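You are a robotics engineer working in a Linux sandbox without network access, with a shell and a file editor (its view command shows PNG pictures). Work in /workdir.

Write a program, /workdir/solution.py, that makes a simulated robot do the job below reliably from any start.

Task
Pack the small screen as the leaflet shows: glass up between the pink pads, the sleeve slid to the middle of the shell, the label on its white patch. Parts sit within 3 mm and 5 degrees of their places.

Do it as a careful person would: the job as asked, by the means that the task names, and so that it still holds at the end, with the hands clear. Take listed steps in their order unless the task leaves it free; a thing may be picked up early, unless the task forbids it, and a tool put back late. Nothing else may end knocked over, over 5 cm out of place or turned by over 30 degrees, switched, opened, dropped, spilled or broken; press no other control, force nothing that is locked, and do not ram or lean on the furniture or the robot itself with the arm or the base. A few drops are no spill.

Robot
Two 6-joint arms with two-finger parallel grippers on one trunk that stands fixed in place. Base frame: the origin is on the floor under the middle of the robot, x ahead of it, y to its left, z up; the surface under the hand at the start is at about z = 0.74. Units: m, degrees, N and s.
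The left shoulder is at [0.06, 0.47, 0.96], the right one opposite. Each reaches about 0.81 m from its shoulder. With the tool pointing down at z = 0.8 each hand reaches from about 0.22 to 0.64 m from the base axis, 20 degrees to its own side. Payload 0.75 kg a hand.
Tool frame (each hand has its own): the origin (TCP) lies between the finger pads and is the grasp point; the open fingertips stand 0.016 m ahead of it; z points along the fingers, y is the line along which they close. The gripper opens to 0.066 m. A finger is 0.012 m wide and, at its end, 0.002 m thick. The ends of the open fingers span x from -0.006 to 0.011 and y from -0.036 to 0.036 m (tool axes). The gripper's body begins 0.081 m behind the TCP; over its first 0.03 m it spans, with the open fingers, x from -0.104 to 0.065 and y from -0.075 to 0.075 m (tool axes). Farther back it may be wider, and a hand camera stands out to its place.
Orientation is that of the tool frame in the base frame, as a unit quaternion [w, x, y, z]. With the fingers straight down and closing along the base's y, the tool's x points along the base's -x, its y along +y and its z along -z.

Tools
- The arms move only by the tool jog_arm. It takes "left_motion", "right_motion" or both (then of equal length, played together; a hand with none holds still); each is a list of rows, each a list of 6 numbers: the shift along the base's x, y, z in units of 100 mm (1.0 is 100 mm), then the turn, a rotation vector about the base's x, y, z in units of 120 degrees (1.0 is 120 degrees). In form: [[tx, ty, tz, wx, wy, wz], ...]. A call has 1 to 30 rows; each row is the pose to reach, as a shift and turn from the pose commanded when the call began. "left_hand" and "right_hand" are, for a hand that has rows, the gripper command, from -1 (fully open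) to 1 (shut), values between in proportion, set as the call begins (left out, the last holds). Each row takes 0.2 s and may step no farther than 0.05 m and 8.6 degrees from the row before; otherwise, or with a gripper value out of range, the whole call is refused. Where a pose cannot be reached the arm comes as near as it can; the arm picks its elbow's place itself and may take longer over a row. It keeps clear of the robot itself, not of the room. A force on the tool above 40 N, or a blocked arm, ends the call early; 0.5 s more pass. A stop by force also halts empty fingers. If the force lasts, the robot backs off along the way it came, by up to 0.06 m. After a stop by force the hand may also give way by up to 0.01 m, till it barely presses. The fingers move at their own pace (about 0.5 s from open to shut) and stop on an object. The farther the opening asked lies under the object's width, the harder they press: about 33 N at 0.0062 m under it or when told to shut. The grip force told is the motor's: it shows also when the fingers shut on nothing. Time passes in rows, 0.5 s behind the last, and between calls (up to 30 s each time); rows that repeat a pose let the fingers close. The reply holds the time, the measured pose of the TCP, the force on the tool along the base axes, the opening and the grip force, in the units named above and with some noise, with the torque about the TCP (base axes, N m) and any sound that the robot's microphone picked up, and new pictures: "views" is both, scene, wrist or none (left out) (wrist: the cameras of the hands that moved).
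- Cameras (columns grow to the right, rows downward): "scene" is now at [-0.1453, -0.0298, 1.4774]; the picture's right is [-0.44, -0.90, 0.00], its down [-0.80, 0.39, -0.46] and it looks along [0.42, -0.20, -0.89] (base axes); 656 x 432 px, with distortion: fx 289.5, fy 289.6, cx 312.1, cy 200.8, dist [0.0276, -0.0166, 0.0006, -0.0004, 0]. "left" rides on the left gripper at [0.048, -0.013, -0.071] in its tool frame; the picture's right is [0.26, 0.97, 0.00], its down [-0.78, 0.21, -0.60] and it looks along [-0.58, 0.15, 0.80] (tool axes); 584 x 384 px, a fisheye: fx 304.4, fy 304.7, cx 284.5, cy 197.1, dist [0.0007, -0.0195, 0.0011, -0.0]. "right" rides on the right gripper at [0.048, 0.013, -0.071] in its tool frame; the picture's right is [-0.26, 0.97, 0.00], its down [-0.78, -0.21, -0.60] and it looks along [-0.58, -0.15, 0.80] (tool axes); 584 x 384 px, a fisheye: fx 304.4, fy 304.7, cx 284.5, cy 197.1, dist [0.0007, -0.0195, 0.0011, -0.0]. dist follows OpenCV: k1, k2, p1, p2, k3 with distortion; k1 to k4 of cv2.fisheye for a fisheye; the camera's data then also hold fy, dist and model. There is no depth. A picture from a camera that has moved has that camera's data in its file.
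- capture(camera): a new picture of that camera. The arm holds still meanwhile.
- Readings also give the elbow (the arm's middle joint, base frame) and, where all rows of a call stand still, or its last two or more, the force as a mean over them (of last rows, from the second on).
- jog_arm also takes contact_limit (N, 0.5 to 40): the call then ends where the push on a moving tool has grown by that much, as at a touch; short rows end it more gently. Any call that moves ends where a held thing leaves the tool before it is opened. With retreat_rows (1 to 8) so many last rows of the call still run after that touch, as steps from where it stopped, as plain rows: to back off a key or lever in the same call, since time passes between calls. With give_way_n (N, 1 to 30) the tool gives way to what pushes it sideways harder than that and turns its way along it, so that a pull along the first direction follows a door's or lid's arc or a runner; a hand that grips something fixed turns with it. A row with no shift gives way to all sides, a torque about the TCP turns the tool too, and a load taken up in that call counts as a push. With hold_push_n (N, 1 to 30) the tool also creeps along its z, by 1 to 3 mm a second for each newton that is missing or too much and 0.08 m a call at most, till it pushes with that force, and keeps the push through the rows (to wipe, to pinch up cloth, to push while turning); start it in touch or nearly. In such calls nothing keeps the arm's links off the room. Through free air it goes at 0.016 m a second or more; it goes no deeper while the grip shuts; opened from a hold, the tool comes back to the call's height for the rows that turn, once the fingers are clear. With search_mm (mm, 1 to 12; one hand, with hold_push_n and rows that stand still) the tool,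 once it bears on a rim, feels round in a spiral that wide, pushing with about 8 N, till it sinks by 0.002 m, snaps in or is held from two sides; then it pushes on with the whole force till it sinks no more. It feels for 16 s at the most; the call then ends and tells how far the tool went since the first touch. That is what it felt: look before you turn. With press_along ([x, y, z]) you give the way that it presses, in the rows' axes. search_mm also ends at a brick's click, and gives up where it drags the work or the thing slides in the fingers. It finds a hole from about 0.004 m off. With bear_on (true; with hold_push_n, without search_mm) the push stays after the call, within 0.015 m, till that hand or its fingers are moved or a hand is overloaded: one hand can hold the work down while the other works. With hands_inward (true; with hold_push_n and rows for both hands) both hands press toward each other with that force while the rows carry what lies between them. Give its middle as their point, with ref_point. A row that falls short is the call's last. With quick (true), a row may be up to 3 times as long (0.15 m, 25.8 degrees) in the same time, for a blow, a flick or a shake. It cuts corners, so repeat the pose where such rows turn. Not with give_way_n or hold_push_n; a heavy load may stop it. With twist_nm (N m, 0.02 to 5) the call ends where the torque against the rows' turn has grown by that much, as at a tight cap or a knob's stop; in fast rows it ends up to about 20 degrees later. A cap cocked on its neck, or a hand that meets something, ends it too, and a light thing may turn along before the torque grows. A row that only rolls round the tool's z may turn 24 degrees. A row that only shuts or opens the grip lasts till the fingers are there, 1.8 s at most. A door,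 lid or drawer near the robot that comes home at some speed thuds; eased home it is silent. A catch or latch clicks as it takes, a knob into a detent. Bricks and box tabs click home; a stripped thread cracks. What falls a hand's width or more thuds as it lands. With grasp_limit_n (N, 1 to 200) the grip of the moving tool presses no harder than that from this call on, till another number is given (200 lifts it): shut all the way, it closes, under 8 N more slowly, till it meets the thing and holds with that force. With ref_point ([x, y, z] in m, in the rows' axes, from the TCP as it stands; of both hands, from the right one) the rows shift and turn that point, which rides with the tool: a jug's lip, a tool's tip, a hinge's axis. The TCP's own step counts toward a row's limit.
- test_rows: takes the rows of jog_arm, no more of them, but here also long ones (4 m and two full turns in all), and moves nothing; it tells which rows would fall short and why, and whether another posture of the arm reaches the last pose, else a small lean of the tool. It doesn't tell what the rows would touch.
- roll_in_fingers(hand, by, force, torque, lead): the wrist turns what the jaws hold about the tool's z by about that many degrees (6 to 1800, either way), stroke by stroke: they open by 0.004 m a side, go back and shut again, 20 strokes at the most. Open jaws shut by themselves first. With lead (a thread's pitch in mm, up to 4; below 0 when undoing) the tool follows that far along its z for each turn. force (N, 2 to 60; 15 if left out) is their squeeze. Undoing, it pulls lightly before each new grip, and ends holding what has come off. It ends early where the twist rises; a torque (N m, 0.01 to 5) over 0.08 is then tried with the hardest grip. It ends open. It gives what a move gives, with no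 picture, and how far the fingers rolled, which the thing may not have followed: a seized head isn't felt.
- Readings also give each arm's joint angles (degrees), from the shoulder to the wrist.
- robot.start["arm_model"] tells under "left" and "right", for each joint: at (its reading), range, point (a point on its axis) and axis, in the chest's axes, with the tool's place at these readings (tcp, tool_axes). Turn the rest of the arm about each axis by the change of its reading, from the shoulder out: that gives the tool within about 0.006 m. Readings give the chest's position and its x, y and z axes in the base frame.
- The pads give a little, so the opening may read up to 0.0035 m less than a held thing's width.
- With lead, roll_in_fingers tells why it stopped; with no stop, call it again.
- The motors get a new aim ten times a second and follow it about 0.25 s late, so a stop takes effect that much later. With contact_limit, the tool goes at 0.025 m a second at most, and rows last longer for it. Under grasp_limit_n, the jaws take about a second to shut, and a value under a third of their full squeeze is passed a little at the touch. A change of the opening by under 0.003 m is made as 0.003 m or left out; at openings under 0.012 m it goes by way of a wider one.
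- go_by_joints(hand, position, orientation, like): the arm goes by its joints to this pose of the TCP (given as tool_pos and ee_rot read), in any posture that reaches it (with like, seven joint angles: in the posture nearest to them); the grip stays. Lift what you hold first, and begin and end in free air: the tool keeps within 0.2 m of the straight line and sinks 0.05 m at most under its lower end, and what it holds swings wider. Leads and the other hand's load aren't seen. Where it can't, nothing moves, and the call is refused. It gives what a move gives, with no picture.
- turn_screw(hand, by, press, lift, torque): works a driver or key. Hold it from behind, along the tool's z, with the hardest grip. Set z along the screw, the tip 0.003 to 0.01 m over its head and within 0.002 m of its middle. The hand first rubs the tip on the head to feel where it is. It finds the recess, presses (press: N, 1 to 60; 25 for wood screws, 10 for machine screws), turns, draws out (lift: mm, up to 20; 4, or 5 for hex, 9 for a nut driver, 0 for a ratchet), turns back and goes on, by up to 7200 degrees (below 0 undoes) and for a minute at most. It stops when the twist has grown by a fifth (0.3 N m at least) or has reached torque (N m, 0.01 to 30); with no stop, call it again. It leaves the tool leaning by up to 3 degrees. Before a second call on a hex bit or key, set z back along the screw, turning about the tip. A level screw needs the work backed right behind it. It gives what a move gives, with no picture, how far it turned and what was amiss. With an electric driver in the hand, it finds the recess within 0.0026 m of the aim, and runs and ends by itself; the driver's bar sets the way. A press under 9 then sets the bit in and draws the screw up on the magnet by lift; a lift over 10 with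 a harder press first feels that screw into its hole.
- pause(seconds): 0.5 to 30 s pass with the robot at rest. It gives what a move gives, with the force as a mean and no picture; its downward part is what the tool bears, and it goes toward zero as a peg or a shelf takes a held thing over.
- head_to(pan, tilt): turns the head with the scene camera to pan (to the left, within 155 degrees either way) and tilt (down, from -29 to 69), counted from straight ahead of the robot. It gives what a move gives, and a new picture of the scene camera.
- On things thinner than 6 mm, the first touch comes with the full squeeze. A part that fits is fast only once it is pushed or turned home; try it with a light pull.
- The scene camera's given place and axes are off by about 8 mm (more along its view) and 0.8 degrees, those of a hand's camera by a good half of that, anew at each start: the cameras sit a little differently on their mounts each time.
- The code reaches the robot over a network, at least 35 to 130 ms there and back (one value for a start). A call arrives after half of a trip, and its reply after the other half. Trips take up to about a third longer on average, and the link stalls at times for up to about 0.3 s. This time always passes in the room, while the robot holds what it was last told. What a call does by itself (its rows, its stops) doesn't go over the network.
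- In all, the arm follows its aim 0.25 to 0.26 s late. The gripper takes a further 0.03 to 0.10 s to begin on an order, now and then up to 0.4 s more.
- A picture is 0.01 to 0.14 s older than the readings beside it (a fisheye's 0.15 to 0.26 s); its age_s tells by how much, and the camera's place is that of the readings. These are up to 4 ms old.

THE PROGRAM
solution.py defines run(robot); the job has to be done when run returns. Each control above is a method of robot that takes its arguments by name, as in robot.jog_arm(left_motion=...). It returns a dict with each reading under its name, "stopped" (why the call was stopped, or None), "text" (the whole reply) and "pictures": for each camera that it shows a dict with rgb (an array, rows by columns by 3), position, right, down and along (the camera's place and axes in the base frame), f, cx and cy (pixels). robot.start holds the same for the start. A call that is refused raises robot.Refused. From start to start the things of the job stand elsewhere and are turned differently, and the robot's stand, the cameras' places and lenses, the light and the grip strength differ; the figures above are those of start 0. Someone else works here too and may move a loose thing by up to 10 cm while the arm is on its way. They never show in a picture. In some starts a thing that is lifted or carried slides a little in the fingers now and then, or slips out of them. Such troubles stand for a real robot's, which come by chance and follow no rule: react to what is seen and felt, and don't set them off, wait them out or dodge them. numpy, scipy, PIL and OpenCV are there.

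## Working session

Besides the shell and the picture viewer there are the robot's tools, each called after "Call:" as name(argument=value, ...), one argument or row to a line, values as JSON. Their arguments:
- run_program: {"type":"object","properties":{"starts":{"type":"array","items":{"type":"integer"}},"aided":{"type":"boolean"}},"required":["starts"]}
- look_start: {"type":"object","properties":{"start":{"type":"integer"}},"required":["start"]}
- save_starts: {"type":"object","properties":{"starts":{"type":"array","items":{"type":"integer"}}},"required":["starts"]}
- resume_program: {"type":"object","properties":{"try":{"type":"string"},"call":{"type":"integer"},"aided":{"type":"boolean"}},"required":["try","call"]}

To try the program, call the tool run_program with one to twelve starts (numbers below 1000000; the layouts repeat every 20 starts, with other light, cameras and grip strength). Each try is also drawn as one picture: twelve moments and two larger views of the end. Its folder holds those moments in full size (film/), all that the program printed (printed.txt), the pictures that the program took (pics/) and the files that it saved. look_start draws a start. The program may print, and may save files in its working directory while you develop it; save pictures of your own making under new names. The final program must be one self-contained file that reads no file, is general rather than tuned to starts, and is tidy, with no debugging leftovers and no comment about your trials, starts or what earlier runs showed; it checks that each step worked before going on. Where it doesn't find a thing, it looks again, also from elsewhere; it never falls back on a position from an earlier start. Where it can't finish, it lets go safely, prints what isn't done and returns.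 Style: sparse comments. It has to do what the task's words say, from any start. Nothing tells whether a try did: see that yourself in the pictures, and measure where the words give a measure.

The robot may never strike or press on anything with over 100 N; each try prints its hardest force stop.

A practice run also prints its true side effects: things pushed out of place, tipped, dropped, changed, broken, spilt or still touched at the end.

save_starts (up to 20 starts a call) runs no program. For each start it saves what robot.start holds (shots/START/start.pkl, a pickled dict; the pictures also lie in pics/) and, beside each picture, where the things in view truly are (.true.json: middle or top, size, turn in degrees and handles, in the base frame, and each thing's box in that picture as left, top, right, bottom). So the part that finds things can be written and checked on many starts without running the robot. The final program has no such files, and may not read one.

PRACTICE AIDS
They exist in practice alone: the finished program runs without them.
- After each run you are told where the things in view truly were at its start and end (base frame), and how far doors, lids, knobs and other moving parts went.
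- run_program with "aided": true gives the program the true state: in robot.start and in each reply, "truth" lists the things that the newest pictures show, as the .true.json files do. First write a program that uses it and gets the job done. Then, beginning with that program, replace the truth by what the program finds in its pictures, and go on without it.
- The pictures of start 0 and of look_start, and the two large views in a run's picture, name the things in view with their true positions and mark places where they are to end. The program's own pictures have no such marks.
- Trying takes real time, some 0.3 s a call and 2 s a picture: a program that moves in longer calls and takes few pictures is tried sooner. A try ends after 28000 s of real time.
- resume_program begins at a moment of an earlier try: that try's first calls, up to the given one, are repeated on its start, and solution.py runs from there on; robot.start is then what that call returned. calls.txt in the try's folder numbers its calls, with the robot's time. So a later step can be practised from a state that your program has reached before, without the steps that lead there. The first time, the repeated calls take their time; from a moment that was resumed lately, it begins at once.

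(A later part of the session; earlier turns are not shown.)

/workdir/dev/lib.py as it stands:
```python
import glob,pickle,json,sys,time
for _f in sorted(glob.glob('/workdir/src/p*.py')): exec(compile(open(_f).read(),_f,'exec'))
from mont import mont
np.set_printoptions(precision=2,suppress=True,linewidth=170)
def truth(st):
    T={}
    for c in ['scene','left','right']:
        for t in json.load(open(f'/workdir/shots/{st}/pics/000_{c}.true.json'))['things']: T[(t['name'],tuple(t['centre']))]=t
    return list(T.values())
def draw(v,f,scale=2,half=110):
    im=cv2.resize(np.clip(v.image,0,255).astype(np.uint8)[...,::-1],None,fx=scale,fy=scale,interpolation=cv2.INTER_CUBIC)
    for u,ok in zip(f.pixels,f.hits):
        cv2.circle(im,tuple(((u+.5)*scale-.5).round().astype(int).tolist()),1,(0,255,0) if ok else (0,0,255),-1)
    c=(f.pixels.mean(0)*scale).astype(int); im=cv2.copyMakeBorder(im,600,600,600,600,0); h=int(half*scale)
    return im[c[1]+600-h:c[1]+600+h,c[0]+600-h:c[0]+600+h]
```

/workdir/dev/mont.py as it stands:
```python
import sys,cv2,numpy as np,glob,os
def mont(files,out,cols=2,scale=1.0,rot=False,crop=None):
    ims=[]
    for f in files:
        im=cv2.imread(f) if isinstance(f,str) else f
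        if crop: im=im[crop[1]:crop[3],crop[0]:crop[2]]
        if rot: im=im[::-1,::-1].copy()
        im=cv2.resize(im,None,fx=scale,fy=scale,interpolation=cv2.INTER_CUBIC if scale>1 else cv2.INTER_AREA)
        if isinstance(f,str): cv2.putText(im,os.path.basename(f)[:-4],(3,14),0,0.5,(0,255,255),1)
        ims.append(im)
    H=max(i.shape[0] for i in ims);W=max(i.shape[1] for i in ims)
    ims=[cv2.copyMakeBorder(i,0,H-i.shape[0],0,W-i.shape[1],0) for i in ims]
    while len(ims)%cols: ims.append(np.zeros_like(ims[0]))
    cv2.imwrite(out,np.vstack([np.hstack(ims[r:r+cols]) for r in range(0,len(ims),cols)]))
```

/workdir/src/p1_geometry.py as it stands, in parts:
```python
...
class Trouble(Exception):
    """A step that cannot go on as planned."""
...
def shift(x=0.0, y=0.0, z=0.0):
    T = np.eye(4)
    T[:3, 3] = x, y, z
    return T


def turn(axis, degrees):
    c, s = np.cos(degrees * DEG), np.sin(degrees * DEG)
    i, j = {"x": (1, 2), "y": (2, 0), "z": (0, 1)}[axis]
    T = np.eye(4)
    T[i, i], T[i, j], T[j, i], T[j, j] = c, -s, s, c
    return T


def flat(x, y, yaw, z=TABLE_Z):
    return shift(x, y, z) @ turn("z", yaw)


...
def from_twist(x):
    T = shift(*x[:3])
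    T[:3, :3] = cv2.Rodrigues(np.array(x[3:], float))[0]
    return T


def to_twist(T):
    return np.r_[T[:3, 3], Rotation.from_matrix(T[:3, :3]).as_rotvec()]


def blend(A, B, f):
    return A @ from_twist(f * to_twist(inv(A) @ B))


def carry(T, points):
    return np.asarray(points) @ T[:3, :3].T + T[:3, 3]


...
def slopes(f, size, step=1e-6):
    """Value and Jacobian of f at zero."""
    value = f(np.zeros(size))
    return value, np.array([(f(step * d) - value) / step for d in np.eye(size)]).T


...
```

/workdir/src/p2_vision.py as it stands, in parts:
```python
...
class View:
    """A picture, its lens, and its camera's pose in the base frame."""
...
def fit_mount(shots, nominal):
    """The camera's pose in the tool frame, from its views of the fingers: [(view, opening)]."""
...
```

```bash
cd /workdir/dev; cat a1.py; python a1.py 2>&1 | cut -c1-230 | tail -40; sed -n 31,34p vis0.py
```

```text
from vis1 import *
O=pickle.load(open('o2.pkl','rb'))
np.set_printoptions(precision=2,formatter={'float':lambda v:'%5.2f'%v})
for st in(0,2,13):
  for h in('left','right'):
    obs=[o for o in O if o['st']==st and o['h']==h and len(o['f']['idx'])>90 and o['f']['good']>0.7]
    keys=sorted({tuple(o['Tw'][:2,3]) for o in obs})
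    for o in obs:
        o['k']=keys.index(tuple(o['Tw'][:2,3])); C=inv(o['f']['H'])+np.diag([.2e-3]*3+[.002]*3)**2; o['L']=np.linalg.cholesky(inv(C)).T
        o['q']=ik(h,o['Hr'][:3,3],o['Hr'][:3,:3],o['q']); p,R,J,P,A=fk(h,o['q'],True)
        o['g']=np.array([0,P[2][:2]@[0,0]+np.linalg.norm(P[4][:2]-P[0][:2])-.3,np.linalg.norm(P[4][:2]-P[0][:2])-np.linalg.norm(P[2][:2]-P[0][:2]),*(np.cross(R[:,2],[0,0,-1])@A[3:5].T),0])
        o['lag']=ik(h,*o['cmd'],o['q'])-o['q']
    for model in ('tool','joint','both','both+g','both+g+lag'):
        def res(z,raw=False):
            out=[];pr=[]
            for o in obs:
                dq=z[:6]*(model!='tool')+z[12:18]*o['g']*('+g' in model)+z[18:24]*np.tanh((o['lag']-[0,.6,-1,0,0,0])/0.2)*('lag' in model)
                p,R=fk(h,o['q']+dq); H=pose(R,p)@exp6(z[6:12]*[1e-3,1e-3,1e-3,.01745,.01745,.01745]*(model!='joint'))
                d=z[24+3*o['k']:27+3*o['k']]; Tw=o['Tw']@exp6(np.r_[d[:2]*1e-3,0,0,0,d[2]*.01745])
                e=log6(inv(o['f']['T'])@inv(H@o['X'])@Tw); out.append(e if raw else o['L']@e)
            if raw: return np.array(out)
            return np.r_[np.concatenate(out),z[:6]/2,z[6:12]/4,z[12:18]/5,z[18:24]/1,z[24:]/0.3]
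        r=least_squares(res,np.zeros(24+3*len(keys)),loss='soft_l1'); z=r.x; e=res(z,True)
        print(st,h,len(obs),model.ljust(10),'%.0f'%r.cost,'rms',np.sqrt((e**2).mean(0))*[1e3,1e3,1e3,57,57,57],'dq',z[:6],'tool',z[6:12],*(['g',z[13:17]] if '+g' in model else []),*(['lag',z[18:24]] if 'lag' in model else []))
0 left 9 tool       344 rms [ 4.42  2.03  3.20  1.68  1.33  1.06] dq [ 0.00  0.00  0.00  0.00  0.00  0.00] tool [ 0.78 -1.34  3.77 -1.52  0.59  3.31]
0 left 9 joint      81 rms [ 0.38  0.72  0.51  1.56  0.33  0.39] dq [ 0.97  0.19  0.15 -2.81 -0.33 -1.03] tool [ 0.00 -0.00 -0.00  0.00 -0.00  0.00]
0 left 9 both       75 rms [ 0.17  0.74  0.60  1.39  0.36  0.34] dq [ 0.98  0.34 -0.08 -2.91 -0.04 -0.18] tool [ 0.28 -0.25  0.60 -0.16 -0.47  0.73]
0 left 9 both+g     71 rms [ 0.17  0.67  0.75  1.35  0.24  0.33] dq [ 1.00 -0.09  0.64 -2.93 -0.22 -0.16] tool [-0.24 -0.02  2.95  0.04 -0.30  0.66] g [-0.42 -1.63  0.62 -0.03]
0 left 9 both+g+lag 68 rms [ 0.22  0.69  0.85  1.29  0.25  0.34] dq [ 1.49  0.09  0.76 -2.53 -0.29 -0.16] tool [ 0.13 -0.13  2.30 -0.01 -0.38  0.65] g [-0.97 -2.22  0.74 -0.38] lag [-0.47 -0.04  0.01  0.41  0.06  0.07]
0 right 35 tool       741 rms [ 1.49  1.80  2.15  0.56  0.84  0.32] dq [ 0.00  0.00  0.00  0.00  0.00  0.00] tool [-1.11  1.42  0.88  0.74  0.64  0.06]
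0 right 35 joint      116 rms [ 0.44  0.55  0.45  0.27  0.29  0.10] dq [ 0.76  0.41 -0.61 -1.57  0.67  0.60] tool [ 0.00  0.00 -0.00 -0.00  0.00  0.00]
0 right 35 both       54 rms [ 0.27  0.36  0.38  0.26  0.29  0.10] dq [ 0.74  0.27 -0.49 -1.57  0.64  0.13] tool [-1.00 -0.04  0.52 -0.05  0.03  0.52]
0 right 35 both+g     51 rms [ 0.26  0.37  0.39  0.26  0.28  0.09] dq [ 0.73  0.24 -0.44 -1.57  0.68  0.13] tool [-1.04 -0.04  0.92 -0.06  0.05  0.51] g [-0.12 -0.30  0.17  0.07]
0 right 35 both+g+lag 49 rms [ 0.26  0.36  0.38  0.26  0.28  0.10] dq [ 0.73  0.24 -0.44 -1.56  0.67  0.13] tool [-1.01 -0.15  0.94 -0.03  0.05  0.51] g [-0.07 -0.37  0.18  0.02] lag [-0.01  0.00  0.00 -0.02 -0.03  0.02]
2 left 7 tool       236 rms [ 2.63  3.39  2.99  1.04  1.29  0.46] dq [ 0.00  0.00  0.00  0.00  0.00  0.00] tool [-1.53  0.67  2.48 -1.46 -0.44  4.54]
2 left 7 joint      69 rms [ 0.49  0.71  0.65  1.22  0.28  0.32] dq [ 0.88 -0.14  0.47 -1.15 -1.90 -3.63] tool [-0.00 -0.00  0.00  0.00 -0.00 -0.00]
2 left 7 both       59 rms [ 0.20  1.00  0.63  1.17  0.21  0.32] dq [ 0.85 -0.96  1.14 -1.17 -2.26 -0.61] tool [-0.49  0.70  3.33  0.45  0.11  2.90]
2 left 7 both+g     41 rms [ 0.13  0.41  0.50  0.97  0.19  0.34] dq [ 0.63 -1.30  0.87 -1.04 -1.61 -0.59] tool [-0.15 -0.60  4.62  0.23 -0.19  2.76] g [ 2.37  0.05  2.36  0.99]
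2 left 7 both+g+lag 35 rms [ 0.07  0.40  0.41  0.89  0.25  0.35] dq [ 0.52 -1.48  1.73 -0.74 -1.74 -0.61] tool [-2.67 -3.20  4.24  0.41 -0.25  2.89] g [ 2.71 -2.71  2.26  0.66] lag [-0.23 -0.31 -0.27  0.37  0.19 -0.08]
2 right 24 tool       373 rms [ 1.95  0.55  1.28  0.44  0.69  0.24] dq [ 0.00  0.00  0.00  0.00  0.00  0.00] tool [-0.54 -0.83  0.22 -0.47 -0.98 -0.80]
2 right 24 joint      87 rms [ 0.44  0.40  0.50  0.21  0.21  0.17] dq [ 0.19 -0.05  0.05  0.93 -1.09 -0.80] tool [-0.00  0.00  0.00  0.00 -0.00 -0.00]
2 right 24 both       58 rms [ 0.23  0.19  0.36  0.20  0.20  0.17] dq [ 0.29  0.07 -0.18  0.88 -0.97 -0.15] tool [-0.88 -0.09  0.07 -0.02 -0.01 -0.61]
2 right 24 both+g     46 rms [ 0.27  0.23  0.30  0.20  0.23  0.17] dq [ 0.20 -0.12  0.04  0.92 -1.09 -0.15] tool [-0.63 -0.01 -0.24  0.02 -0.06 -0.59] g [ 0.69  0.21  0.06 -0.18]
2 right 24 both+g+lag 43 rms [ 0.29  0.22  0.26  0.20  0.23  0.17] dq [ 0.20 -0.09  0.01  0.92 -1.07 -0.14] tool [-0.66 -0.04 -0.23  0.02 -0.06 -0.58] g [ 0.47  0.30  0.06 -0.19] lag [-0.00  0.03  0.01  0.01 -0.02  0.01]
13 left 20 tool       564 rms [ 2.29  4.77  2.31  1.10  0.54  0.40] dq [ 0.00  0.00  0.00  0.00  0.00  0.00] tool [ 1.04 -2.92  1.18  1.60 -1.05  0.67]
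13 left 20 joint      155 rms [ 1.10  1.75  2.27  1.12  0.36  0.24] dq [-1.64 -0.20  0.52  2.48  0.61 -0.40] tool [ 0.00 -0.00 -0.00  0.00 -0.00 -0.00]
13 left 20 both       91 rms [ 1.04  1.61  2.22  1.01  0.35  0.24] dq [-1.46 -0.28  0.20  2.25  1.03 -0.08] tool [-0.85  1.07  2.06  0.02 -0.34  0.34]
13 left 20 both+g     83 rms [ 1.06  1.60  2.20  1.03  0.37  0.24] dq [-1.54 -0.56  0.81  2.31  0.85 -0.11] tool [-1.22  1.08  2.57  0.18 -0.10  0.43] g [ 0.15 -1.84 -0.36  0.26]
13 left 20 both+g+lag 81 rms [ 1.07  1.63  2.17  1.04  0.36  0.24] dq [-1.59 -0.56  0.57  2.21  0.80 -0.07] tool [-1.07  1.19  2.77  0.13 -0.15  0.29] g [ 0.55 -2.51 -0.22  0.33] lag [ 0.07 -0.01  0.33 -0.12 -0.17 -0.15]
13 right 30 tool       942 rms [ 3.06  1.92  1.78  1.13  1.07  0.64] dq [ 0.00  0.00  0.00  0.00  0.00  0.00] tool [-0.48  1.55  1.73  1.62 -1.59 -0.08]
13 right 30 joint      82 rms [ 0.41  0.33  0.35  0.15  0.20  0.09] dq [ 1.57 -0.01  0.18 -2.43 -1.86  1.66] tool [ 0.00 -0.00 -0.00  0.00  0.00  0.00]
13 right 30 both       60 rms [ 0.25  0.26  0.31  0.17  0.19  0.09] dq [ 1.59  0.11 -0.01 -2.46 -1.68  0.33] tool [-0.63  0.03  0.00 -0.00 -0.11  1.39]
13 right 30 both+g     46 rms [ 0.24  0.26  0.29  0.17  0.17  0.09] dq [ 1.56 -0.28  0.52 -2.44 -1.79  0.35] tool [-0.57  0.15  0.67  0.02 -0.05  1.49] g [ 0.79 -0.71  0.38 -0.14]
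13 right 30 both+g+lag 43 rms [ 0.22  0.24  0.27  0.17  0.17  0.10] dq [ 1.56 -0.24  0.45 -2.44 -1.78  0.36] tool [-0.45  0.09  0.58  0.04 -0.05  1.49] g [ 0.71 -0.51  0.37 -0.12] lag [ 0.00  0.01 -0.02 -0.02 -0.04 -0.04]
X0={'left':pose(orth(np.array([[0.2573,0.9664,0],[-0.7755,0.2062,-0.597],[-0.5768,0.1535,0.8024]]).T),[0.048,-0.0127,-0.071]),
    'right':pose(orth(np.array([[-0.2557,0.9667,0],[-0.7756,-0.205,-0.597],[-0.577,-0.153,0.8023]]).T),[0.0475,0.0125,-0.0707])}
```

```bash
cd /workdir; cat > src/p3_arm.py <<'E'


# ---------------------------------------------------------------- arms

LINKS = [shift(), shift(0.0595, 0, 0.3), shift(z=0.2), shift(z=0.1), shift(z=0.1047), shift(z=0.095)]
LOWEST, HIGHEST = np.array([[-150, -100, 30, -130, 12, -170], [150, 67, 170, 130, 122, 170]])
FRICTION = np.array([0.3, 0.68, 0.42, 0.25, 0.2, 0.25])
SAG = np.array([0, 0.55, -1.0, 0, 0.25, 0])
DOWN = turn("y", 180)
# An arm's errors: joint offsets, height, the tool's seat, and a rest that changes with posture.
ERRORS = np.r_[2, 0.8, 0.8, 2.5, 2, 2, 1.5 * MM, [MM] * 3, [0.3 * DEG] * 3, [0.6 * MM] * 3, [0.15 * DEG] * 3]
POSTURAL = slice(13, 19)


def chain(base, q):
    frames = [base]
    for axis, angle, link in zip("zyyzyz", q, LINKS):
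        frames.append(frames[-1] @ turn(axis, angle) @ link)
    return frames


def solve(base, T):
    """The joint angles for a tool pose, elbow up; None beyond reach."""
    upper, kink, fore = np.hypot(0.0595, 0.3), np.arctan2(0.0595, 0.3), 0.3
    x, y, z = carry(inv(base) @ T, [0, 0, -0.1997])
    cosine = (x * x + y * y + z * z - upper ** 2 - fore ** 2) / (2 * upper * fore)
    if abs(cosine) > 1:
        return None
    bend = np.arccos(cosine)
    lean = np.arctan2(np.hypot(x, y), z) - np.arctan2(fore * np.sin(bend), upper + fore * cosine)
    q = np.array([np.arctan2(y, x), lean - kink, bend + kink]) / DEG
    R = (turn("z", q[0]) @ turn("y", q[1] + q[2])).T[:3, :3] @ T[:3, :3]
    return np.r_[q, np.array([np.arctan2(R[1, 2], R[0, 2]), np.arccos(R[2, 2]), np.arctan2(R[2, 1], -R[2, 0])]) / DEG]


def gap_between(A, B):
    """Distance and angle (degrees) between two poses."""
    twist = to_twist(inv(A) @ B)
    return norm(twist[:3]), norm(twist[3:]) / DEG


class Arm:
    """One arm. Its poses are those of the point between the fingertips, where it truly is."""

    def __init__(self, robot, side):
        self.robot, self.side = robot, side
        self.base = shift(*np.add(robot.start["chest position"], robot.start["arm_model"][side]["point"][1]))
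        self.errors, self.sag, self.sense = np.zeros(len(ERRORS)), SAG.copy(), np.zeros(6)
        self.read(robot.start)
        self.command = self.reading
        self.given_mount = inv(self.reading) @ View(robot.start["pictures"][side]).pose
        self.mount, self.pictures = self.given_mount, 0
        self.held, self.grip, self.last_look = None, np.eye(4), self.pose

    def read(self, reply):
        side = self.side
        self.reading = shift(*reply[side + "_tool_pos"])
        self.reading[:3, :3] = Rotation.from_quat(np.roll(reply[side + "_ee_rot"], -1)).as_matrix()
        self.q = solve(self.base, self.reading)
        self.width, self.squeeze = reply[side + "_width"], reply[side + "_grip_force"]

    def seat(self, errors):
        return from_twist(errors[7:13]) @ from_twist(errors[POSTURAL]) @ TIP

    def pose_at(self, q, errors=None):
        errors = self.errors if errors is None else errors
        return chain(shift(z=errors[6]) @ self.base, q + errors[:6])[-1] @ self.seat(errors)

    @property
    def pose(self):
        return self.pose_at(self.q)

    @property
    def camera(self):
        return inv(TIP) @ self.mount

    def angles_for(self, T):
        q = solve(shift(z=self.errors[6]) @ self.base, T @ inv(self.seat(self.errors)))
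        return None if q is None else q - self.errors[:6]

    def ease(self, T):
        """The degrees that the joints have to spare at a pose."""
        q = self.angles_for(T)
        return -np.inf if q is None else np.minimum(q - LOWEST, HIGHEST - q).min()

    def picture(self):
        view = View(self.robot.capture(camera=self.side)["pictures"][self.side])
        if self.pictures < 4:
            self.pictures += 1
            self.given_mount = blend(self.given_mount, inv(self.reading) @ view.pose, 1 / (self.pictures + 1))
        self.q = solve(self.base, view.pose @ inv(self.given_mount))
        view.pose = self.pose @ self.camera
        return view

    def play(self, poses, **options):
        """Sends poses as the motors count them. Returns why the call stopped, if it did."""
        rows = [[*(T - self.command)[:3, 3] * 10, *to_twist(T @ inv(self.command))[3:] / DEG / 120] for T in poses]
        reply = self.robot.jog_arm(**{self.side + "_motion": np.array(rows).tolist()}, **options)
        self.read(reply)
        stopped = reply["stopped"] or ("out of reach" if "out of reach" in reply["text"] else None)
        self.command = self.reading if stopped else poses[-1]
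        return stopped

    def follow(self, path, **options):
        """Runs through joint angles, leading each joint by its sag and friction."""
        poses, before = [], self.q
        for q in path:
            moved = np.abs(q - before) > 0.04
            self.sense, before = np.where(moved, np.sign(q - before), self.sense), np.where(moved, q, before)
            poses.append(chain(self.base, q + self.sag + 0.85 * FRICTION * self.sense)[-1])
        for i in range(0, len(poses), 20):
            stopped = self.play(poses[i:i + 20], **options)
            if stopped:
                raise Trouble(f"the {self.side} arm was stopped: {stopped}")

    def line(self, start, goal, pace):
        """Joint angles along a straight line of the fingertips, or None."""
        a, b = self.angles_for(start), self.angles_for(goal)
        if a is None or b is None:
            return None
        swing = max(np.abs(b - a).max(), gap_between(start, goal)[1])
        count = int(np.ceil(1.5 * max(gap_between(start, goal)[0] / pace, swing / min(6.5, pace * 400), 0.1)))
        path = []
        for s in np.linspace(0, 1, count + 1)[1:]:
            s = s * s * (3 - 2 * s)
            T = self.pose_at(a + s * (b - a))
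            T[:3, 3] = (start + s * (goal - start))[:3, 3]
            path.append(self.angles_for(T))
        return None if any(q is None for q in path) else path

    def go(self, goal, pace=0.02, within=None):
        path = self.line(self.pose, goal, pace)
        if path is None:
            raise Trouble(f"the {self.side} arm cannot reach")
        self.follow(path + path[-1:])
        if within:
            self.settle(goal, within)

    def settle(self, goal, within):
        """Creeps to a pose in free air. Once the angle is right, the wrist's joints are left alone."""
        aim = self.angles_for(goal)
        for _ in range(10):
            distance, angle = gap_between(self.pose, goal)
            if distance < within and angle < 0.5:
                break
            self.sag += 0.7 * np.clip(aim - self.q, -0.4, 0.4) * (np.sign(aim - self.q) != -self.sense)
            self.sag += 0.7 * np.clip(aim - self.q, -0.4, 0.4) * (np.sign(aim - self.q) == -self.sense)
            self.sag = np.clip(self.sag, SAG - 0.8, SAG + 0.8)
            aim = self.angles_for(goal)
            if angle < 0.4:
                here, J = slopes(lambda d: self.pose_at(self.q + np.r_[d, 0, 0, 0])[:3, 3], 3)
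                aim = self.q + np.r_[np.linalg.solve(J, goal[:3, 3] - here), 0, 0, 0]
            self.follow([aim, aim])

    def open_to(self, width, force=None):
        options = {"grasp_limit_n": force} if force else {}
        self.play([self.command] * (8 if force else 3), **{self.side + "_hand": 1 - 2 * width / OPEN}, **options)
E
cat > dev/hook.py <<'E'


import pickle, time, traceback
LOG = []
class Rec:
    def __init__(s, r):
        s.r = r; s.start = r.start; s.Refused = r.Refused; s.n = 0; LOG.append(('start', {}, r.start))
    def __getattr__(s, n):
        def f(**k):
            o = getattr(s.r, n)(**k); s.n += 1; LOG.append((n, k, o)); return o
        return f
_run = run
def run(robot):
    np.set_printoptions(precision=2, suppress=True, linewidth=170)
    try: _run(Rec(robot))
    except Exception: traceback.print_exc(); print(traceback.format_exc()[-1500:])
    finally: pickle.dump(LOG, open('log.pkl', 'wb'))
E
cat > build.sh <<'E'
#!/bin/bash
# build.sh [extra dev files...]
cd /workdir; cat src/p*.py "$@" > solution.py; python -m py_compile solution.py && wc -l solution.py
E
chmod +x build.sh
cat > dev/x1.py <<'E'


def run(robot):
    arms=[Arm(robot,s) for s in('left','right')]
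    for a,sg in zip(arms,(1,-1)):
        a.go(flat(0.33,0.5*sg,0,0.98)@DOWN,0.04,within=0.002)
        shots=[]
        for w in (0.066,0.045,0.02,0.066):
            a.open_to(w); shots.append((a.picture(),a.width))
        m,q=fit_mount(shots,a.given_mount); print(a.side,to_twist(inv(a.given_mount)@m)*[1e3,1e3,1e3,57,57,57],q)
    robot.head_to(pan=0,tilt=52)
    rng=np.random.default_rng(1)
    for a,sg in zip(arms,(1,-1)):
        play=a.play
        def p(poses,a=a,play=play,**k):
            r=play(poses,**k); H.append((a.pose[:3,3]-G[:3,3])*1000); LOG.append(('dev',dict(side=a.side,q=a.q,cmd=solve(a.base,a.command),goal=a.angles_for(G),sag=a.sag.copy(),sense=a.sense.copy()),None)); return r
        a.play=p
        for k in range(5):
            c=flat(rng.uniform(.3,.4),sg*rng.uniform(0.03,0.35),rng.uniform(-60,60),0.85)
            for dz,pace in((0.03,0.04),(0.012,0.008),(0.004,0.004),(0,0.002)):
                G=shift(*(rng.normal(size=2)*dz*0.04),dz)@c@DOWN; H=[]
                a.go(G,pace,within=0.0005)
                print(a.side,k,dz,len(H),' '.join('%.1f'%norm(h) for h in H),'first',H[0],'ang %.2f'%gap_between(a.pose,G)[1],a.sag-SAG)
        a.play=play
        a.go(flat(0.33,0.5*sg,0,0.98)@DOWN,0.04)
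E
./build.sh dev/x1.py dev/hook.py
```

```text
654 solution.py
```

Call:
run_program(
  starts=[0],
)

```text
start 0: the program ran to its end; ended at 448 s after 397 calls; force stops 0; side effects: none; picture: runs/006_start0/film.png
truly, at the start (base frame, m): moulded screen shell middle [0.388, -0.142, 0.747], turned -178.0 degrees; foam pad middle [0.439, 0.03, 0.756], turned 17.0 degrees; small phone screen middle [0.41, 0.121, 0.756], turned 17.0 degrees; foam pad middle [0.382, 0.211, 0.756], turned 17.0 degrees; card sleeve middle [0.432, -0.275, 0.749], turned -21.0 degrees; sleeve label middle [0.295, -0.397, 0.785], turned 20.0 degrees; ribbed pad rest middle [0.41, 0.121, 0.747], turned -73.0 degrees; label block middle [0.32, -0.388, 0.762], turned -70.0 degrees; sleeve leaflet middle [0.68, -0.005, 0.873], turned -80.0 degrees
truly, at the end (base frame, m): moulded screen shell middle [0.388, -0.142, 0.747], turned -178.0 degrees; foam pad middle [0.439, 0.03, 0.756], turned 17.0 degrees; small phone screen middle [0.41, 0.121, 0.756], turned 17.0 degrees; foam pad middle [0.382, 0.211, 0.756], turned 17.0 degrees; card sleeve middle [0.432, -0.275, 0.749], turned -21.0 degrees; sleeve label middle [0.295, -0.397, 0.785], turned 20.0 degrees; label block middle [0.32, -0.388, 0.762], turned -70.0 degrees
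1 1.1 first [-1.76  0.93 -0.78] ang 0.19 [ 0.23  0.12  0.53 -0.39 -0.4   0.6 ]
right 0 0.03 11 1.5 2.0 1.3 2.2 2.4 1.1 2.2 1.5 2.1 1.5 1.8 first [ 0.87  1.2  -0.11] ang 0.69 [ 0.47 -0.54  0.8  -0.8  -0.73  0.8 ]
right 0 0.012 4 1.0 1.4 1.4 0.2 first [0.57 0.83 0.1 ] ang 0.28 [ 0.44 -0.52  0.8  -0.8  -0.8   0.68]
right 0 0.004 8 1.4 0.7 1.5 1.5 1.7 1.3 0.6 0.2 first [1.06 0.86 0.48] ang 0.27 [ 0.53 -0.55  0.78 -0.71 -0.78  0.69]
right 0 0 3 1.2 0.6 0.5 first [0.69 0.88 0.38] ang 0.26 [ 0.52 -0.47  0.76 -0.8  -0.66  0.8 ]
right 1 0.03 1 0.4 first [ 0.21  0.16 -0.29] ang 0.28 [ 0.52 -0.47  0.76 -0.8  -0.66  0.8 ]
right 1 0.012 9 1.1 1.2 1.2 1.5 1.3 0.8 0.8 1.0 0.5 first [0.33 1.05 0.19] ang 0.28 [ 0.43 -0.47  0.78 -0.79 -0.77  0.78]
right 1 0.004 7 1.3 1.9 1.4 1.0 1.0 1.8 0.2 first [0.91 0.72 0.67] ang 0.13 [ 0.51 -0.62  0.8  -0.8  -0.8   0.8 ]
right 1 0 11 2.0 1.2 1.2 1.2 0.9 1.1 1.0 0.7 0.6 1.3 1.5 first [0.52 0.91 1.68] ang 0.48 [ 0.33 -0.33  0.78 -0.78 -0.62  0.8 ]
right 2 0.03 2 1.2 0.4 first [-0.1   0.01 -1.2 ] ang 0.25 [ 0.23 -0.43  0.73 -0.61 -0.52  0.68]
right 2 0.012 8 1.0 1.6 2.3 1.6 1.2 1.4 1.3 0.4 first [ 0.92 -0.32  0.27] ang 0.29 [ 0.05 -0.46  0.8  -0.64 -0.44  0.34]
right 2 0.004 11 1.5 1.6 1.3 2.7 0.4 1.6 1.4 0.5 2.6 1.7 1.1 first [ 0.31 -1.42 -0.41] ang 0.37 [ 0.13 -0.29  0.63 -0.48 -0.17  0.41]
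right 2 0 11 1.2 1.1 1.0 0.7 0.9 1.2 1.6 1.1 1.8 0.8 0.9 first [-1.04  0.29 -0.6 ] ang 0.29 [ 0.17 -0.37  0.72 -0.6  -0.47  0.5 ]
right 3 0.03 11 2.5 2.0 2.1 1.9 1.2 1.4 0.9 1.6 0.9 0.8 1.3 first [ 1.52 -1.71  1.01] ang 0.27 [-0.54 -0.39  0.8   0.8  -0.77 -0.8 ]
right 3 0.012 11 2.1 1.9 2.2 2.1 1.9 1.7 2.1 1.5 1.2 0.8 1.3 first [ 2.07 -0.52 -0.01] ang 0.16 [-0.46 -0.52  0.8   0.8  -0.8  -0.8 ]
right 3 0.004 11 1.7 0.7 1.3 1.2 1.1 1.2 1.3 1.2 2.3 2.0 1.6 first [0.96 0.77 1.19] ang 0.35 [-0.57 -0.39  0.8   0.64 -0.74 -0.8 ]
right 3 0 11 1.1 1.6 1.3 2.0 2.0 1.5 1.3 0.9 1.8 1.1 1.2 first [ 0.51 -0.91  0.28] ang 0.27 [-0.4  -0.13  0.68  0.8  -0.61 -0.8 ]
right 4 0.03 12 5.1 4.9 2.4 1.2 1.9 2.3 1.6 2.0 2.2 1.2 1.8 1.2 first [ 0.1  -2.28 -4.58] ang 0.16 [ 0.29 -0.64  0.52 -0.64 -0.32  0.56]
right 4 0.012 9 1.1 0.6 1.2 1.3 1.1 1.7 1.4 0.5 0.2 first [-0.15  0.55  0.98] ang 0.43 [ 0.45 -0.63  0.65 -0.56 -0.31  0.55]
right 4 0.004 11 1.0 2.1 0.6 1.1 2.0 1.0 1.2 1.2 0.5 2.2 1.5 first [-1.    0.04  0.28] ang 0.42 [ 0.21 -0.46  0.24 -0.72  0.02  0.67]
right 4 0 8 1.1 0.7 2.2 3.2 1.1 0.9 0.7 0.4 first [0.8  0.66 0.4 ] ang 0.36 [ 0.19 -0.72  0.55 -0.8  -0.08  0.74]
```

```bash
cd /workdir/dev; head -30 ../runs/006_start0/printed.txt | cut -c1-200; cat > z2.py <<'E'
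from lib import *
np.set_printoptions(formatter={'float':lambda v:'%5.2f'%v})
L=pickle.load(open(sys.argv[1],'rb'))
D=[l[1] for l in L if l[0]=='dev']
a,b=int(sys.argv[2]),int(sys.argv[3])
for p,d in zip(D[a-1:b],D[a:b]):
    print(d['side'][0],'dcmd',d['cmd']-p['cmd'],'dq',d['q']-p['q'],'lag',d['cmd']-d['q'],'miss',d['goal']-d['q'])
E
python z2.py ../runs/006_start0/log.pkl 1 60
```

```text
left [-2.1  -0.92  4.51 -0.13  0.32  0.28] 0.9196428571428571
right [ 0.69 -0.92  1.86 -0.19 -0.43 -0.15] 0.9933035714285714
left 0 0.03 11 3.4 3.1 3.2 3.1 3.2 3.1 3.3 3.4 3.6 3.6 3.7 first [-1.5  -0.88  2.92] ang 1.09 [-0.8  -0.03  0.8   0.8  -0.8  -0.8 ]
left 0 0.012 11 4.6 4.4 4.4 4.0 3.9 3.3 3.4 3.3 3.3 3.6 3.7 first [-0.7  -2.11  4.03] ang 1.21 [-0.8   0.08  0.8   0.8  -0.8  -0.8 ]
left 0 0.004 11 4.3 4.1 3.4 3.3 4.3 4.0 3.2 3.4 3.5 3.2 3.1 first [-1.26 -2.86  2.92] ang 0.93 [-0.8   0.37  0.8   0.8  -0.8  -0.8 ]
left 0 0 11 4.1 3.7 4.1 3.9 3.7 3.6 3.6 3.6 3.7 3.7 3.5 first [-3.24 -1.84  1.66] ang 1.18 [-0.75  0.21  0.8   0.8  -0.8  -0.8 ]
left 1 0.03 12 15.8 4.5 4.5 2.2 1.2 1.3 1.6 0.8 0.9 1.8 1.8 1.6 first [-3.29 14.78 -4.67] ang 0.26 [ 0.32  0.01  0.57 -0.56 -0.66  0.63]
left 1 0.012 4 0.5 1.3 1.2 0.5 first [-0.12 -0.36 -0.4 ] ang 0.33 [ 0.42 -0.23  0.67 -0.65 -0.34  0.68]
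left 1 0.004 11 1.9 1.7 1.0 0.7 2.0 1.6 1.4 2.1 1.9 0.9 0.5 first [-0.07  0.24  1.9 ] ang 0.32 [ 0.5   0.04  0.35 -0.76 -0.47  0.73]
left 1 0 5 1.3 1.0 1.2 0.6 0.3 first [ 1.09 -0.45  0.59] ang 0.22 [ 0.32  0.02  0.46 -0.67 -0.34  0.69]
left 2 0.03 11 6.7 2.7 2.4 2.6 1.4 1.2 2.0 1.5 1.2 2.2 0.5 first [ 0.44 -0.86  6.58] ang 0.39 [ 0.69  0.66  0.8  -0.68 -0.8   0.8 ]
left 2 0.012 4 1.1 2.2 1.4 0.4 first [0.12 0.77 0.8 ] ang 0.41 [ 0.5   0.77  0.8  -0.8  -0.8   0.8 ]
left 2 0.004 11 2.1 1.2 1.9 0.7 1.0 1.9 2.1 0.7 1.2 2.0 1.5 first [-1.82  0.57 -0.79] ang 0.46 [ 0.55  0.61  0.74 -0.8  -0.8   0.8 ]
left 2 0 11 1.4 1.5 0.9 0.9 0.5 0.9 2.0 2.0 1.2 0.9 1.2 first [-0.12 -0.08  1.4 ] ang 0.27 [ 0.55  0.8   0.59 -0.57 -0.7   0.8 ]
left 3 0.03 12 6.3 2.0 0.2 3.0 3.5 6.6 4.3 4.5 4.7 4.8 5.3 4.6 first [-2.42  3.2  -4.85] ang 1.31 [-0.76 -0.23  0.8   0.8  -0.8  -0.8 ]
left 3 0.012 11 7.0 6.9 5.6 5.5 5.2 5.1 4.4 5.5 4.5 4.7 4.7 first [-0.04 -3.81  5.82] ang 1.15 [-0.75 -0.15  0.8   0.8  -0.8  -0.8 ]
left 3 0.004 11 5.5 5.2 5.1 5.2 6.9 4.7 4.5 4.3 4.2 4.5 4.2 first [-1.2  -2.96  4.42] ang 1.51 [-0.73  0.03  0.8   0.8  -0.8  -0.8 ]
left 3 0 11 4.8 4.7 4.6 4.5 4.4 4.3 4.5 4.2 4.0 6.2 3.9 first [-1.98 -2.96  3.22] ang 1.34 [-0.79  0.04  0.8   0.8  -0.8  -0.8 ]
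left 4 0.03 12 9.1 2.0 3.2 2.3 2.0 0.8 1.3 1.3 1.3 1.3 2.4 1.6 first [-1.3   8.81 -1.95] ang 0.38 [ 0.29  0.09  0.8  -0.39 -0.54  0.64]
left 4 0.012 3 1.8 1.3 0.1 first [-0.    0.02  1.8 ] ang 0.17 [ 0.3   0.3   0.72 -0.42 -0.52  0.75]
left 4 0.004 6 0.9 0.7 0.8 0.8 1.0 0.4 first [ 0.32  0.37 -0.7 ] ang 0.19 [ 0.39  0.26  0.66 -0.49 -0.36  0.79]
left 4 0 11 2.1 0.9 0.7 0.7 0.6 1.2 1.3 1.2 1.2 1.1 1.1 first [-1.76  0.93 -0.78] ang 0.19 [ 0.23  0.12  0.53 -0.39 -0.4   0.6 ]
right 0 0.03 11 1.5 2.0 1.3 2.2 2.4 1.1 2.2 1.5 2.1 1.5 1.8 first [ 0.87  1.2  -0.11] ang 0.69 [ 0.47 -0.54  0.8  -0.8  -0.73  0.8 ]
right 0 0.012 4 1.0 1.4 1.4 0.2 first [0.57 0.83 0.1 ] ang 0.28 [ 0.44 -0.52  0.8  -0.8  -0.8   0.68]
right 0 0.004 8 1.4 0.7 1.5 1.5 1.7 1.3 0.6 0.2 first [1.06 0.86 0.48] ang 0.27 [ 0.53 -0.55  0.78 -0.71 -0.78  0.69]
right 0 0 3 1.2 0.6 0.5 first [0.69 0.88 0.38] ang 0.26 [ 0.52 -0.47  0.76 -0.8  -0.66  0.8 ]
right 1 0.03 1 0.4 first [ 0.21  0.16 -0.29] ang 0.28 [ 0.52 -0.47  0.76 -0.8  -0.66  0.8 ]
right 1 0.012 9 1.1 1.2 1.2 1.5 1.3 0.8 0.8 1.0 0.5 first [0.33 1.05 0.19] ang 0.28 [ 0.43 -0.47  0.78 -0.79 -0.77  0.78]
right 1 0.004 7 1.3 1.9 1.4 1.0 1.0 1.8 0.2 first [0.91 0.72 0.67] ang 0.13 [ 0.51 -0.62  0.8  -0.8  -0.8   0.8 ]
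right 1 0 11 2.0 1.2 1.2 1.2 0.9 1.1 1.0 0.7 0.6 1.3 1.5 first [0.52 0.91 1.68] ang 0.48 [ 0.33 -0.33  0.78 -0.78 -0.62  0.8 ]
l dcmd [-0.13  0.10  0.71 -0.00 -0.00 -0.43] dq [-0.15  0.13 -0.01  0.13 -0.00  0.14] lag [-1.13  1.13  0.64  1.73 -1.86 -1.84] miss [-0.07  0.01  0.48  0.72 -1.14 -0.83]
l dcmd [-0.00  0.01  0.00  0.00  0.00 -0.00] dq [-0.01 -0.02  0.02 -0.00 -0.00 -0.01] lag [-1.12  1.16  0.62  1.73 -1.86 -1.83] miss [-0.07  0.03  0.46  0.72 -1.14 -0.82]
l dcmd [-0.00  0.02 -0.00 -0.00 -0.00 -0.00] dq [-0.02  0.02 -0.00 -0.00 -0.02 -0.02] lag [-1.11  1.16  0.62  1.73 -1.84 -1.81] miss [-0.05  0.01  0.46  0.72 -1.12 -0.80]
l dcmd [ 0.00  0.01  0.00  0.00  0.00  0.00] dq [-0.00  0.06 -0.06 -0.01  0.11  0.00] lag [-1.10  1.10  0.67  1.74 -1.95 -1.82] miss [-0.05 -0.05  0.52  0.73 -1.23 -0.80]
l dcmd [ 0.00 -1.19 -0.00  0.00  0.00 -0.00] dq [ 0.02 -0.10  0.12  0.01 -0.14 -0.13] lag [-1.12  0.00  0.55  1.74 -1.81 -1.68] miss [-0.07  0.04  0.39  0.72 -1.09 -0.67]
l dcmd [-0.00  1.19  0.00 -0.00 -0.00 -0.00] dq [-0.02  0.07 -0.06 -0.14 -0.01  0.10] lag [-1.10  1.12  0.61  1.87 -1.80 -1.78] miss [-0.05 -0.02  0.45  0.86 -1.08 -0.77]
l dcmd [ 0.00 -0.02  0.00  0.00 -0.00  0.00] dq [-0.01 -0.02  0.02 -0.00 -0.00 -0.01] lag [-1.10  1.12  0.59  1.87 -1.79 -1.77] miss [-0.04 -0.01  0.43  0.86 -1.07 -0.76]
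l dcmd [-0.00 -0.00  0.00 -0.00  0.00 -0.00] dq [-0.04  0.02 -0.06 -0.00  0.05 -0.04] lag [-1.06  1.10  0.65  1.87 -1.84 -1.73] miss [-0.00 -0.02  0.50  0.86 -1.12 -0.72]
l dcmd [-0.00 -0.02  0.00 -0.00  0.00 -0.00] dq [ 0.00  0.00  0.00  0.00  0.00  0.00] lag [-1.06  1.09  0.65  1.87 -1.84 -1.73] miss [-0.00 -0.02  0.50  0.86 -1.12 -0.72]
l dcmd [ 0.00 -0.02  0.00  0.00  0.00  0.00] dq [ 0.01  0.00  0.02 -0.01  0.09  0.01] lag [-1.06  1.07  0.63  1.88 -1.93 -1.74] miss [-0.01 -0.03  0.48  0.87 -1.21 -0.73]
l dcmd [-0.08  2.39  1.04 -0.00 -3.43 -0.08] dq [ 0.00  2.33  0.62 -0.02 -3.07  0.16] lag [-1.15  1.12  1.05  1.90 -2.29 -1.98] miss [-0.09  0.03  0.89  0.89 -1.57 -0.97]
l dcmd [-0.00  0.02  0.00 -0.00 -0.00 -0.00] dq [ 0.00 -0.01  0.06 -0.00 -0.05  0.00] lag [-1.15  1.16  0.99  1.90 -2.24 -1.98] miss [-0.09  0.04  0.83  0.89 -1.52 -0.97]
l dcmd [ 0.00  0.03 -0.00  0.00  0.00  0.00] dq [-0.02 -0.08  0.13  0.01 -0.17 -0.02] lag [-1.13  1.27  0.85  1.89 -2.07 -1.96] miss [-0.07  0.13  0.70  0.88 -1.35 -0.95]
l dcmd [ 0.00  0.09  0.00  0.00 -0.00  0.00] dq [-0.03  0.04  0.12 -0.01 -0.04 -0.03] lag [-1.10  1.32  0.74  1.90 -2.04 -1.94] miss [-0.04  0.09  0.58  0.89 -1.32 -0.92]
l dcmd [ 0.00  0.06  0.00 -0.00  0.00  0.00] dq [ 0.01  0.00  0.04 -0.00 -0.05  0.01] lag [-1.10  1.38  0.69  1.90 -1.99 -1.95] miss [-0.05  0.09  0.54  0.89 -1.27 -0.93]
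l dcmd [-0.00  0.06 -0.00  0.00 -0.00 -0.00] dq [-0.01  0.11  0.03 -0.00 -0.15 -0.01] lag [-1.10  1.33  0.66  1.90 -1.84 -1.94] miss [-0.04 -0.03  0.50  0.89 -1.12 -0.93]
l dcmd [-0.00 -0.02  0.00 -0.00 -0.00 -0.00] dq [-0.01 -0.02  0.05 -0.00 -0.03 -0.01] lag [-1.08  1.33  0.61  1.91 -1.81 -1.93] miss [-0.03 -0.01  0.45  0.89 -1.09 -0.91]
l dcmd [ 0.00 -0.01 -0.00 -0.00  0.00  0.00] dq [-0.01  0.01  0.04 -0.00 -0.04 -0.01] lag [-1.07  1.32  0.57  1.91 -1.77 -1.92] miss [-0.02 -0.02  0.42  0.89 -1.05 -0.91]
l dcmd [ 0.00 -0.01  0.00  0.00 -0.00  0.00] dq [-0.00  0.06 -0.06 -0.01  0.11  0.00] lag [-1.07  1.24  0.63  1.91 -1.88 -1.92] miss [-0.02 -0.08  0.48  0.90 -1.16 -0.91]
l dcmd [-0.00 -1.21  0.00  0.00 -0.00 -0.00] dq [-0.00 -0.00 -0.04  0.12  0.28 -0.18] lag [-1.07  0.03  0.67  1.79 -2.16 -1.74] miss [-0.01 -0.08  0.52  0.78 -1.44 -0.73]
l dcmd [ 0.00 -0.05 -0.00  0.00  0.00  0.00] dq [-0.02 -0.02 -0.03  0.00  0.04 -0.02] lag [-1.05 -0.00  0.70  1.79 -2.20 -1.72] miss [ 0.00 -0.06  0.54  0.78 -1.48 -0.71]
l dcmd [ 0.55  2.08  0.66 -0.00 -1.58  0.04] dq [ 0.04  0.84  0.55 -0.26 -1.85  0.33] lag [-0.54  1.24  0.81  2.05 -1.93 -2.01] miss [ 0.00  0.03  0.65  1.04 -1.21 -0.99]
l dcmd [ 0.00  0.02  0.00 -0.00  0.00  0.00] dq [-0.05  0.05 -0.02  0.13  0.09 -0.13] lag [-0.50  1.21  0.83  1.92 -2.02 -1.88] miss [ 0.05 -0.02  0.67  0.91 -1.30 -0.87]
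l dcmd [ 0.03 -0.02  0.00 -0.00  0.00  0.00] dq [ 0.20 -0.01 -0.01  0.00  0.02  0.09] lag [-0.66  1.20  0.84  1.92 -2.04 -1.97] miss [-0.15 -0.01  0.69  0.91 -1.32 -0.95]
l dcmd [-0.54 -0.01  0.00  0.00 -0.00 -0.00] dq [-0.05  0.04  0.01  0.01 -0.17  0.06] lag [-1.16  1.15  0.83  1.91 -1.87 -2.02] miss [-0.10 -0.06  0.67  0.90 -1.15 -1.01]
l dcmd [-0.00 -1.20 -0.00 -0.00  0.00 -0.00] dq [-0.07 -0.23  0.07  0.01  0.04 -0.07] lag [-1.09  0.18  0.76  1.90 -1.91 -1.95] miss [-0.04  0.17  0.60  0.89 -1.19 -0.94]
l dcmd [ 0.00  1.28  0.00  0.00 -0.00  0.00] dq [-0.10  0.04  0.06  0.14 -0.10 -0.29] lag [-0.99  1.41  0.70  1.76 -1.81 -1.66] miss [ 0.06  0.13  0.54  0.75 -1.09 -0.65]
l dcmd [ 0.56  0.09  0.00  0.00  0.00  0.00] dq [ 0.04  0.27  0.03 -0.03  0.17  0.17] lag [-0.47  1.24  0.67  1.80 -1.98 -1.83] miss [ 0.03 -0.14  0.51  0.78 -1.26 -0.81]
l dcmd [ 0.02 -1.25  0.00 -0.00 -0.00 -0.00] dq [ 0.21 -0.31  0.08 -0.12 -0.12 -0.24] lag [-0.66  0.30  0.59  1.91 -1.86 -1.59] miss [-0.18  0.17  0.43  0.90 -1.14 -0.58]
l dcmd [-0.57  1.28  0.00  0.00  0.00  0.00] dq [-0.11  0.09  0.00 -0.01  0.03  0.30] lag [-1.12  1.48  0.59  1.92 -1.88 -1.89] miss [-0.07  0.08  0.43  0.91 -1.16 -0.88]
l dcmd [ 0.00  0.06  0.00 -0.00  0.00  0.00] dq [ 0.04  0.03  0.01  0.00 -0.04  0.04] lag [-1.16  1.52  0.58  1.92 -1.84 -1.93] miss [-0.11  0.06  0.42  0.91 -1.12 -0.92]
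l dcmd [-0.00  0.04 -0.00 -0.00  0.00 -0.00] dq [-0.07  0.03  0.01  0.14 -0.03 -0.15] lag [-1.09  1.53  0.57  1.78 -1.81 -1.77] miss [-0.03  0.03  0.41  0.77 -1.09 -0.76]
l dcmd [-0.02  0.49  0.30 -0.00 -0.79 -0.02] dq [-0.01  0.70  0.08 -0.33 -0.22  0.31] lag [-1.10  1.32  0.78  2.11 -2.38 -2.10] miss [-0.04 -0.18  0.63  1.10 -1.66 -1.08]
l dcmd [ 0.00 -1.28 -0.00  0.00  0.00  0.00] dq [-0.01 -0.08 -0.06  0.16 -0.08 -0.21] lag [-1.09  0.11  0.85  1.96 -2.30 -1.88] miss [-0.03 -0.10  0.69  0.94 -1.58 -0.87]
l dcmd [ 0.00 -0.07  0.00  0.00  0.00  0.00] dq [-0.00 -0.16  0.10  0.01 -0.05 -0.01] lag [-1.08  0.20  0.75  1.95 -2.24 -1.87] miss [-0.03  0.06  0.59  0.93 -1.52 -0.86]
l dcmd [-0.00  1.20  0.00  0.00 -0.00 -0.00] dq [-0.04  0.02  0.02  0.02 -0.27  0.16] lag [-1.04  1.38  0.72  1.93 -1.98 -2.03] miss [ 0.02  0.04  0.57  0.92 -1.26 -1.02]
l dcmd [ 0.01  0.03  0.00 -0.00 -0.00 -0.00] dq [ 0.03  0.06 -0.03 -0.01  0.09  0.03] lag [-1.06  1.35  0.76  1.94 -2.06 -2.07] miss [-0.01 -0.02  0.60  0.92 -1.34 -1.05]
l dcmd [-0.01 -0.01  0.00  0.00 -0.00  0.00] dq [ 0.01 -0.01  0.04 -0.00 -0.03  0.01] lag [-1.08  1.35  0.72  1.94 -2.04 -2.08] miss [-0.02 -0.01  0.56  0.93 -1.32 -1.06]
l dcmd [-0.00 -0.01  0.00 -0.00 -0.00  0.00] dq [-0.01 -0.00  0.03 -0.00 -0.03 -0.01] lag [-1.07  1.34  0.69  1.94 -2.01 -2.07] miss [-0.01 -0.01  0.54  0.93 -1.29 -1.06]
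l dcmd [ 0.00 -0.01 -0.00  0.00  0.00  0.00] dq [ 0.00 -0.02  0.06 -0.00 -0.03  0.00] lag [-1.07  1.36  0.64  1.94 -1.98 -2.07] miss [-0.02  0.02  0.48  0.93 -1.26 -1.06]
l dcmd [-0.00  0.01 -0.00 -0.00  0.00  0.00] dq [-0.01 -0.00  0.03 -0.00 -0.03 -0.01] lag [-1.06  1.37  0.61  1.94 -1.95 -2.06] miss [-0.01  0.02  0.45  0.93 -1.23 -1.05]
l dcmd [ 0.00  0.01  0.00 -0.00 -0.00  0.00] dq [-0.07  0.07 -0.07  0.13  0.12 -0.16] lag [-0.99  1.32  0.68  1.80 -2.07 -1.91] miss [ 0.07 -0.05  0.52  0.79 -1.35 -0.89]
l dcmd [ 0.56 -1.19  0.00  0.00  0.00 -0.00] dq [ 0.06 -0.04  0.03  0.00  0.01  0.06] lag [-0.50  0.17  0.65  1.80 -2.08 -1.97] miss [ 0.00 -0.01  0.49  0.79 -1.36 -0.96]
l dcmd [-22.29 16.05 -29.31 -0.06 14.11 -93.29] dq [-22.71 14.82 -27.46  2.21 12.00 -95.58] lag [-0.07  1.39 -1.20 -0.47  0.03  0.32] miss [-0.33  1.70 -3.70 -1.42  1.77 -5.73]
l dcmd [-1.26  1.64 -3.06  0.06  1.36 -7.06] dq [-1.45  2.00 -3.51  0.29  1.72 -7.12] lag [ 0.11  1.03 -0.75 -0.70 -0.33  0.37] miss [ 1.12 -0.30 -0.20 -1.71  0.05  1.38]
l dcmd [ 0.79 -1.37 -0.14 -0.70  0.03  0.71] dq [ 0.14 -0.03 -0.06 -0.54 -0.19 -0.00] lag [ 0.76 -0.30 -0.83 -0.86 -0.11  1.08] miss [ 0.98 -0.27 -0.13 -1.17  0.24  1.39]
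l dcmd [ 0.28 -0.19 -0.09 -0.28  0.17  0.28] dq [ 0.22 -0.09 -0.17 -0.00  0.26  0.08] lag [ 0.82 -0.41 -0.74 -1.14 -0.20  1.28] miss [ 0.76 -0.18  0.04 -1.17 -0.02  1.31]
l dcmd [ 0.28 -0.13  0.74 -0.28 -0.01  0.28] dq [ 0.44 -0.30  0.01 -0.54  0.01  0.66] lag [ 0.66 -0.23 -0.01 -0.87 -0.22  0.90] miss [ 0.32  0.12  0.03 -0.62 -0.03  0.65]
l dcmd [ 0.22  1.24  0.02 -0.28 -0.02  0.28] dq [ 0.27  0.14  0.10 -0.35  0.15  0.19] lag [ 0.61  0.86 -0.09 -0.80 -0.39  0.99] miss [ 0.05 -0.02 -0.07 -0.27 -0.18  0.46]
l dcmd [ 0.03 -0.02 -0.76 -0.19 -0.46  0.28] dq [ 0.05 -0.00  0.07 -0.19 -0.74  0.24] lag [ 0.60  0.85 -0.91 -0.79 -0.11  1.03] miss [-0.00 -0.02 -0.13 -0.07  0.56  0.22]
l dcmd [-0.00 -0.01 -0.09 -0.05  0.62  0.15] dq [ 0.02  0.01 -0.08 -0.01  0.32  0.02] lag [ 0.58  0.83 -0.93 -0.83  0.18  1.16] miss [-0.02 -0.03 -0.06 -0.06  0.24  0.20]
l dcmd [-0.55 -1.29  0.86  0.02 -0.07 -0.15] dq [-0.04 -0.10 -0.08 -0.01  0.44  0.11] lag [ 0.07 -0.36  0.01 -0.80 -0.33  0.90] miss [ 0.02  0.08  0.02 -0.05 -0.20  0.09]
l dcmd [-0.00  1.34 -0.91 -0.00  0.16  0.03] dq [ 0.02 -0.06 -0.13 -0.05  0.09  0.15] lag [ 0.05  1.04 -0.77 -0.76 -0.26  0.79] miss [ 0.00  0.13  0.16  0.00 -0.29 -0.06]
l dcmd [ 0.01  0.20 -0.06 -0.02  0.03  0.04] dq [-0.02  0.03 -0.04  0.00  0.02 -0.02] lag [ 0.07  1.22 -0.79 -0.77 -0.25  0.85] miss [ 0.02  0.11  0.20  0.00 -0.31 -0.04]
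l dcmd [ 0.01  0.18 -0.03 -0.00  0.00 -0.01] dq [-0.02  0.15  0.01  0.01 -0.42 -0.03] lag [ 0.11  1.25 -0.83 -0.78  0.17  0.87] miss [ 0.04 -0.04  0.19 -0.01  0.11 -0.01]
l dcmd [-0.02  1.47  2.09  0.00 -3.41 -0.06] dq [-0.01  1.64  1.31 -0.01 -2.69 -0.01] lag [ 0.11  1.08 -0.04 -0.77 -0.54  0.83] miss [ 0.04 -0.07  0.03  0.00  0.04 -0.02]
l dcmd [ 0.54 -1.22  0.05  0.00 -0.01  0.01] dq [-0.05 -0.03  0.13  0.13 -0.41 -0.10] lag [ 0.70 -0.12 -0.12 -0.90 -0.15  0.94] miss [ 0.09 -0.04 -0.10 -0.13  0.45  0.08]
l dcmd [ 0.01 -0.23  0.25  0.04 -0.13 -0.03] dq [ 0.02 -0.03  0.04 -0.00 -0.02  0.02] lag [ 0.68 -0.32  0.09 -0.86 -0.26  0.89] miss [ 0.07 -0.02 -0.15 -0.13  0.46  0.07]
l dcmd [ 0.01 -0.16  0.14 -0.00 -0.01  0.01] dq [ 0.01 -0.14  0.03 -0.00  0.10  0.01] lag [ 0.69 -0.34  0.20 -0.86 -0.36  0.89] miss [ 0.06  0.12 -0.18 -0.13  0.36  0.06]
```

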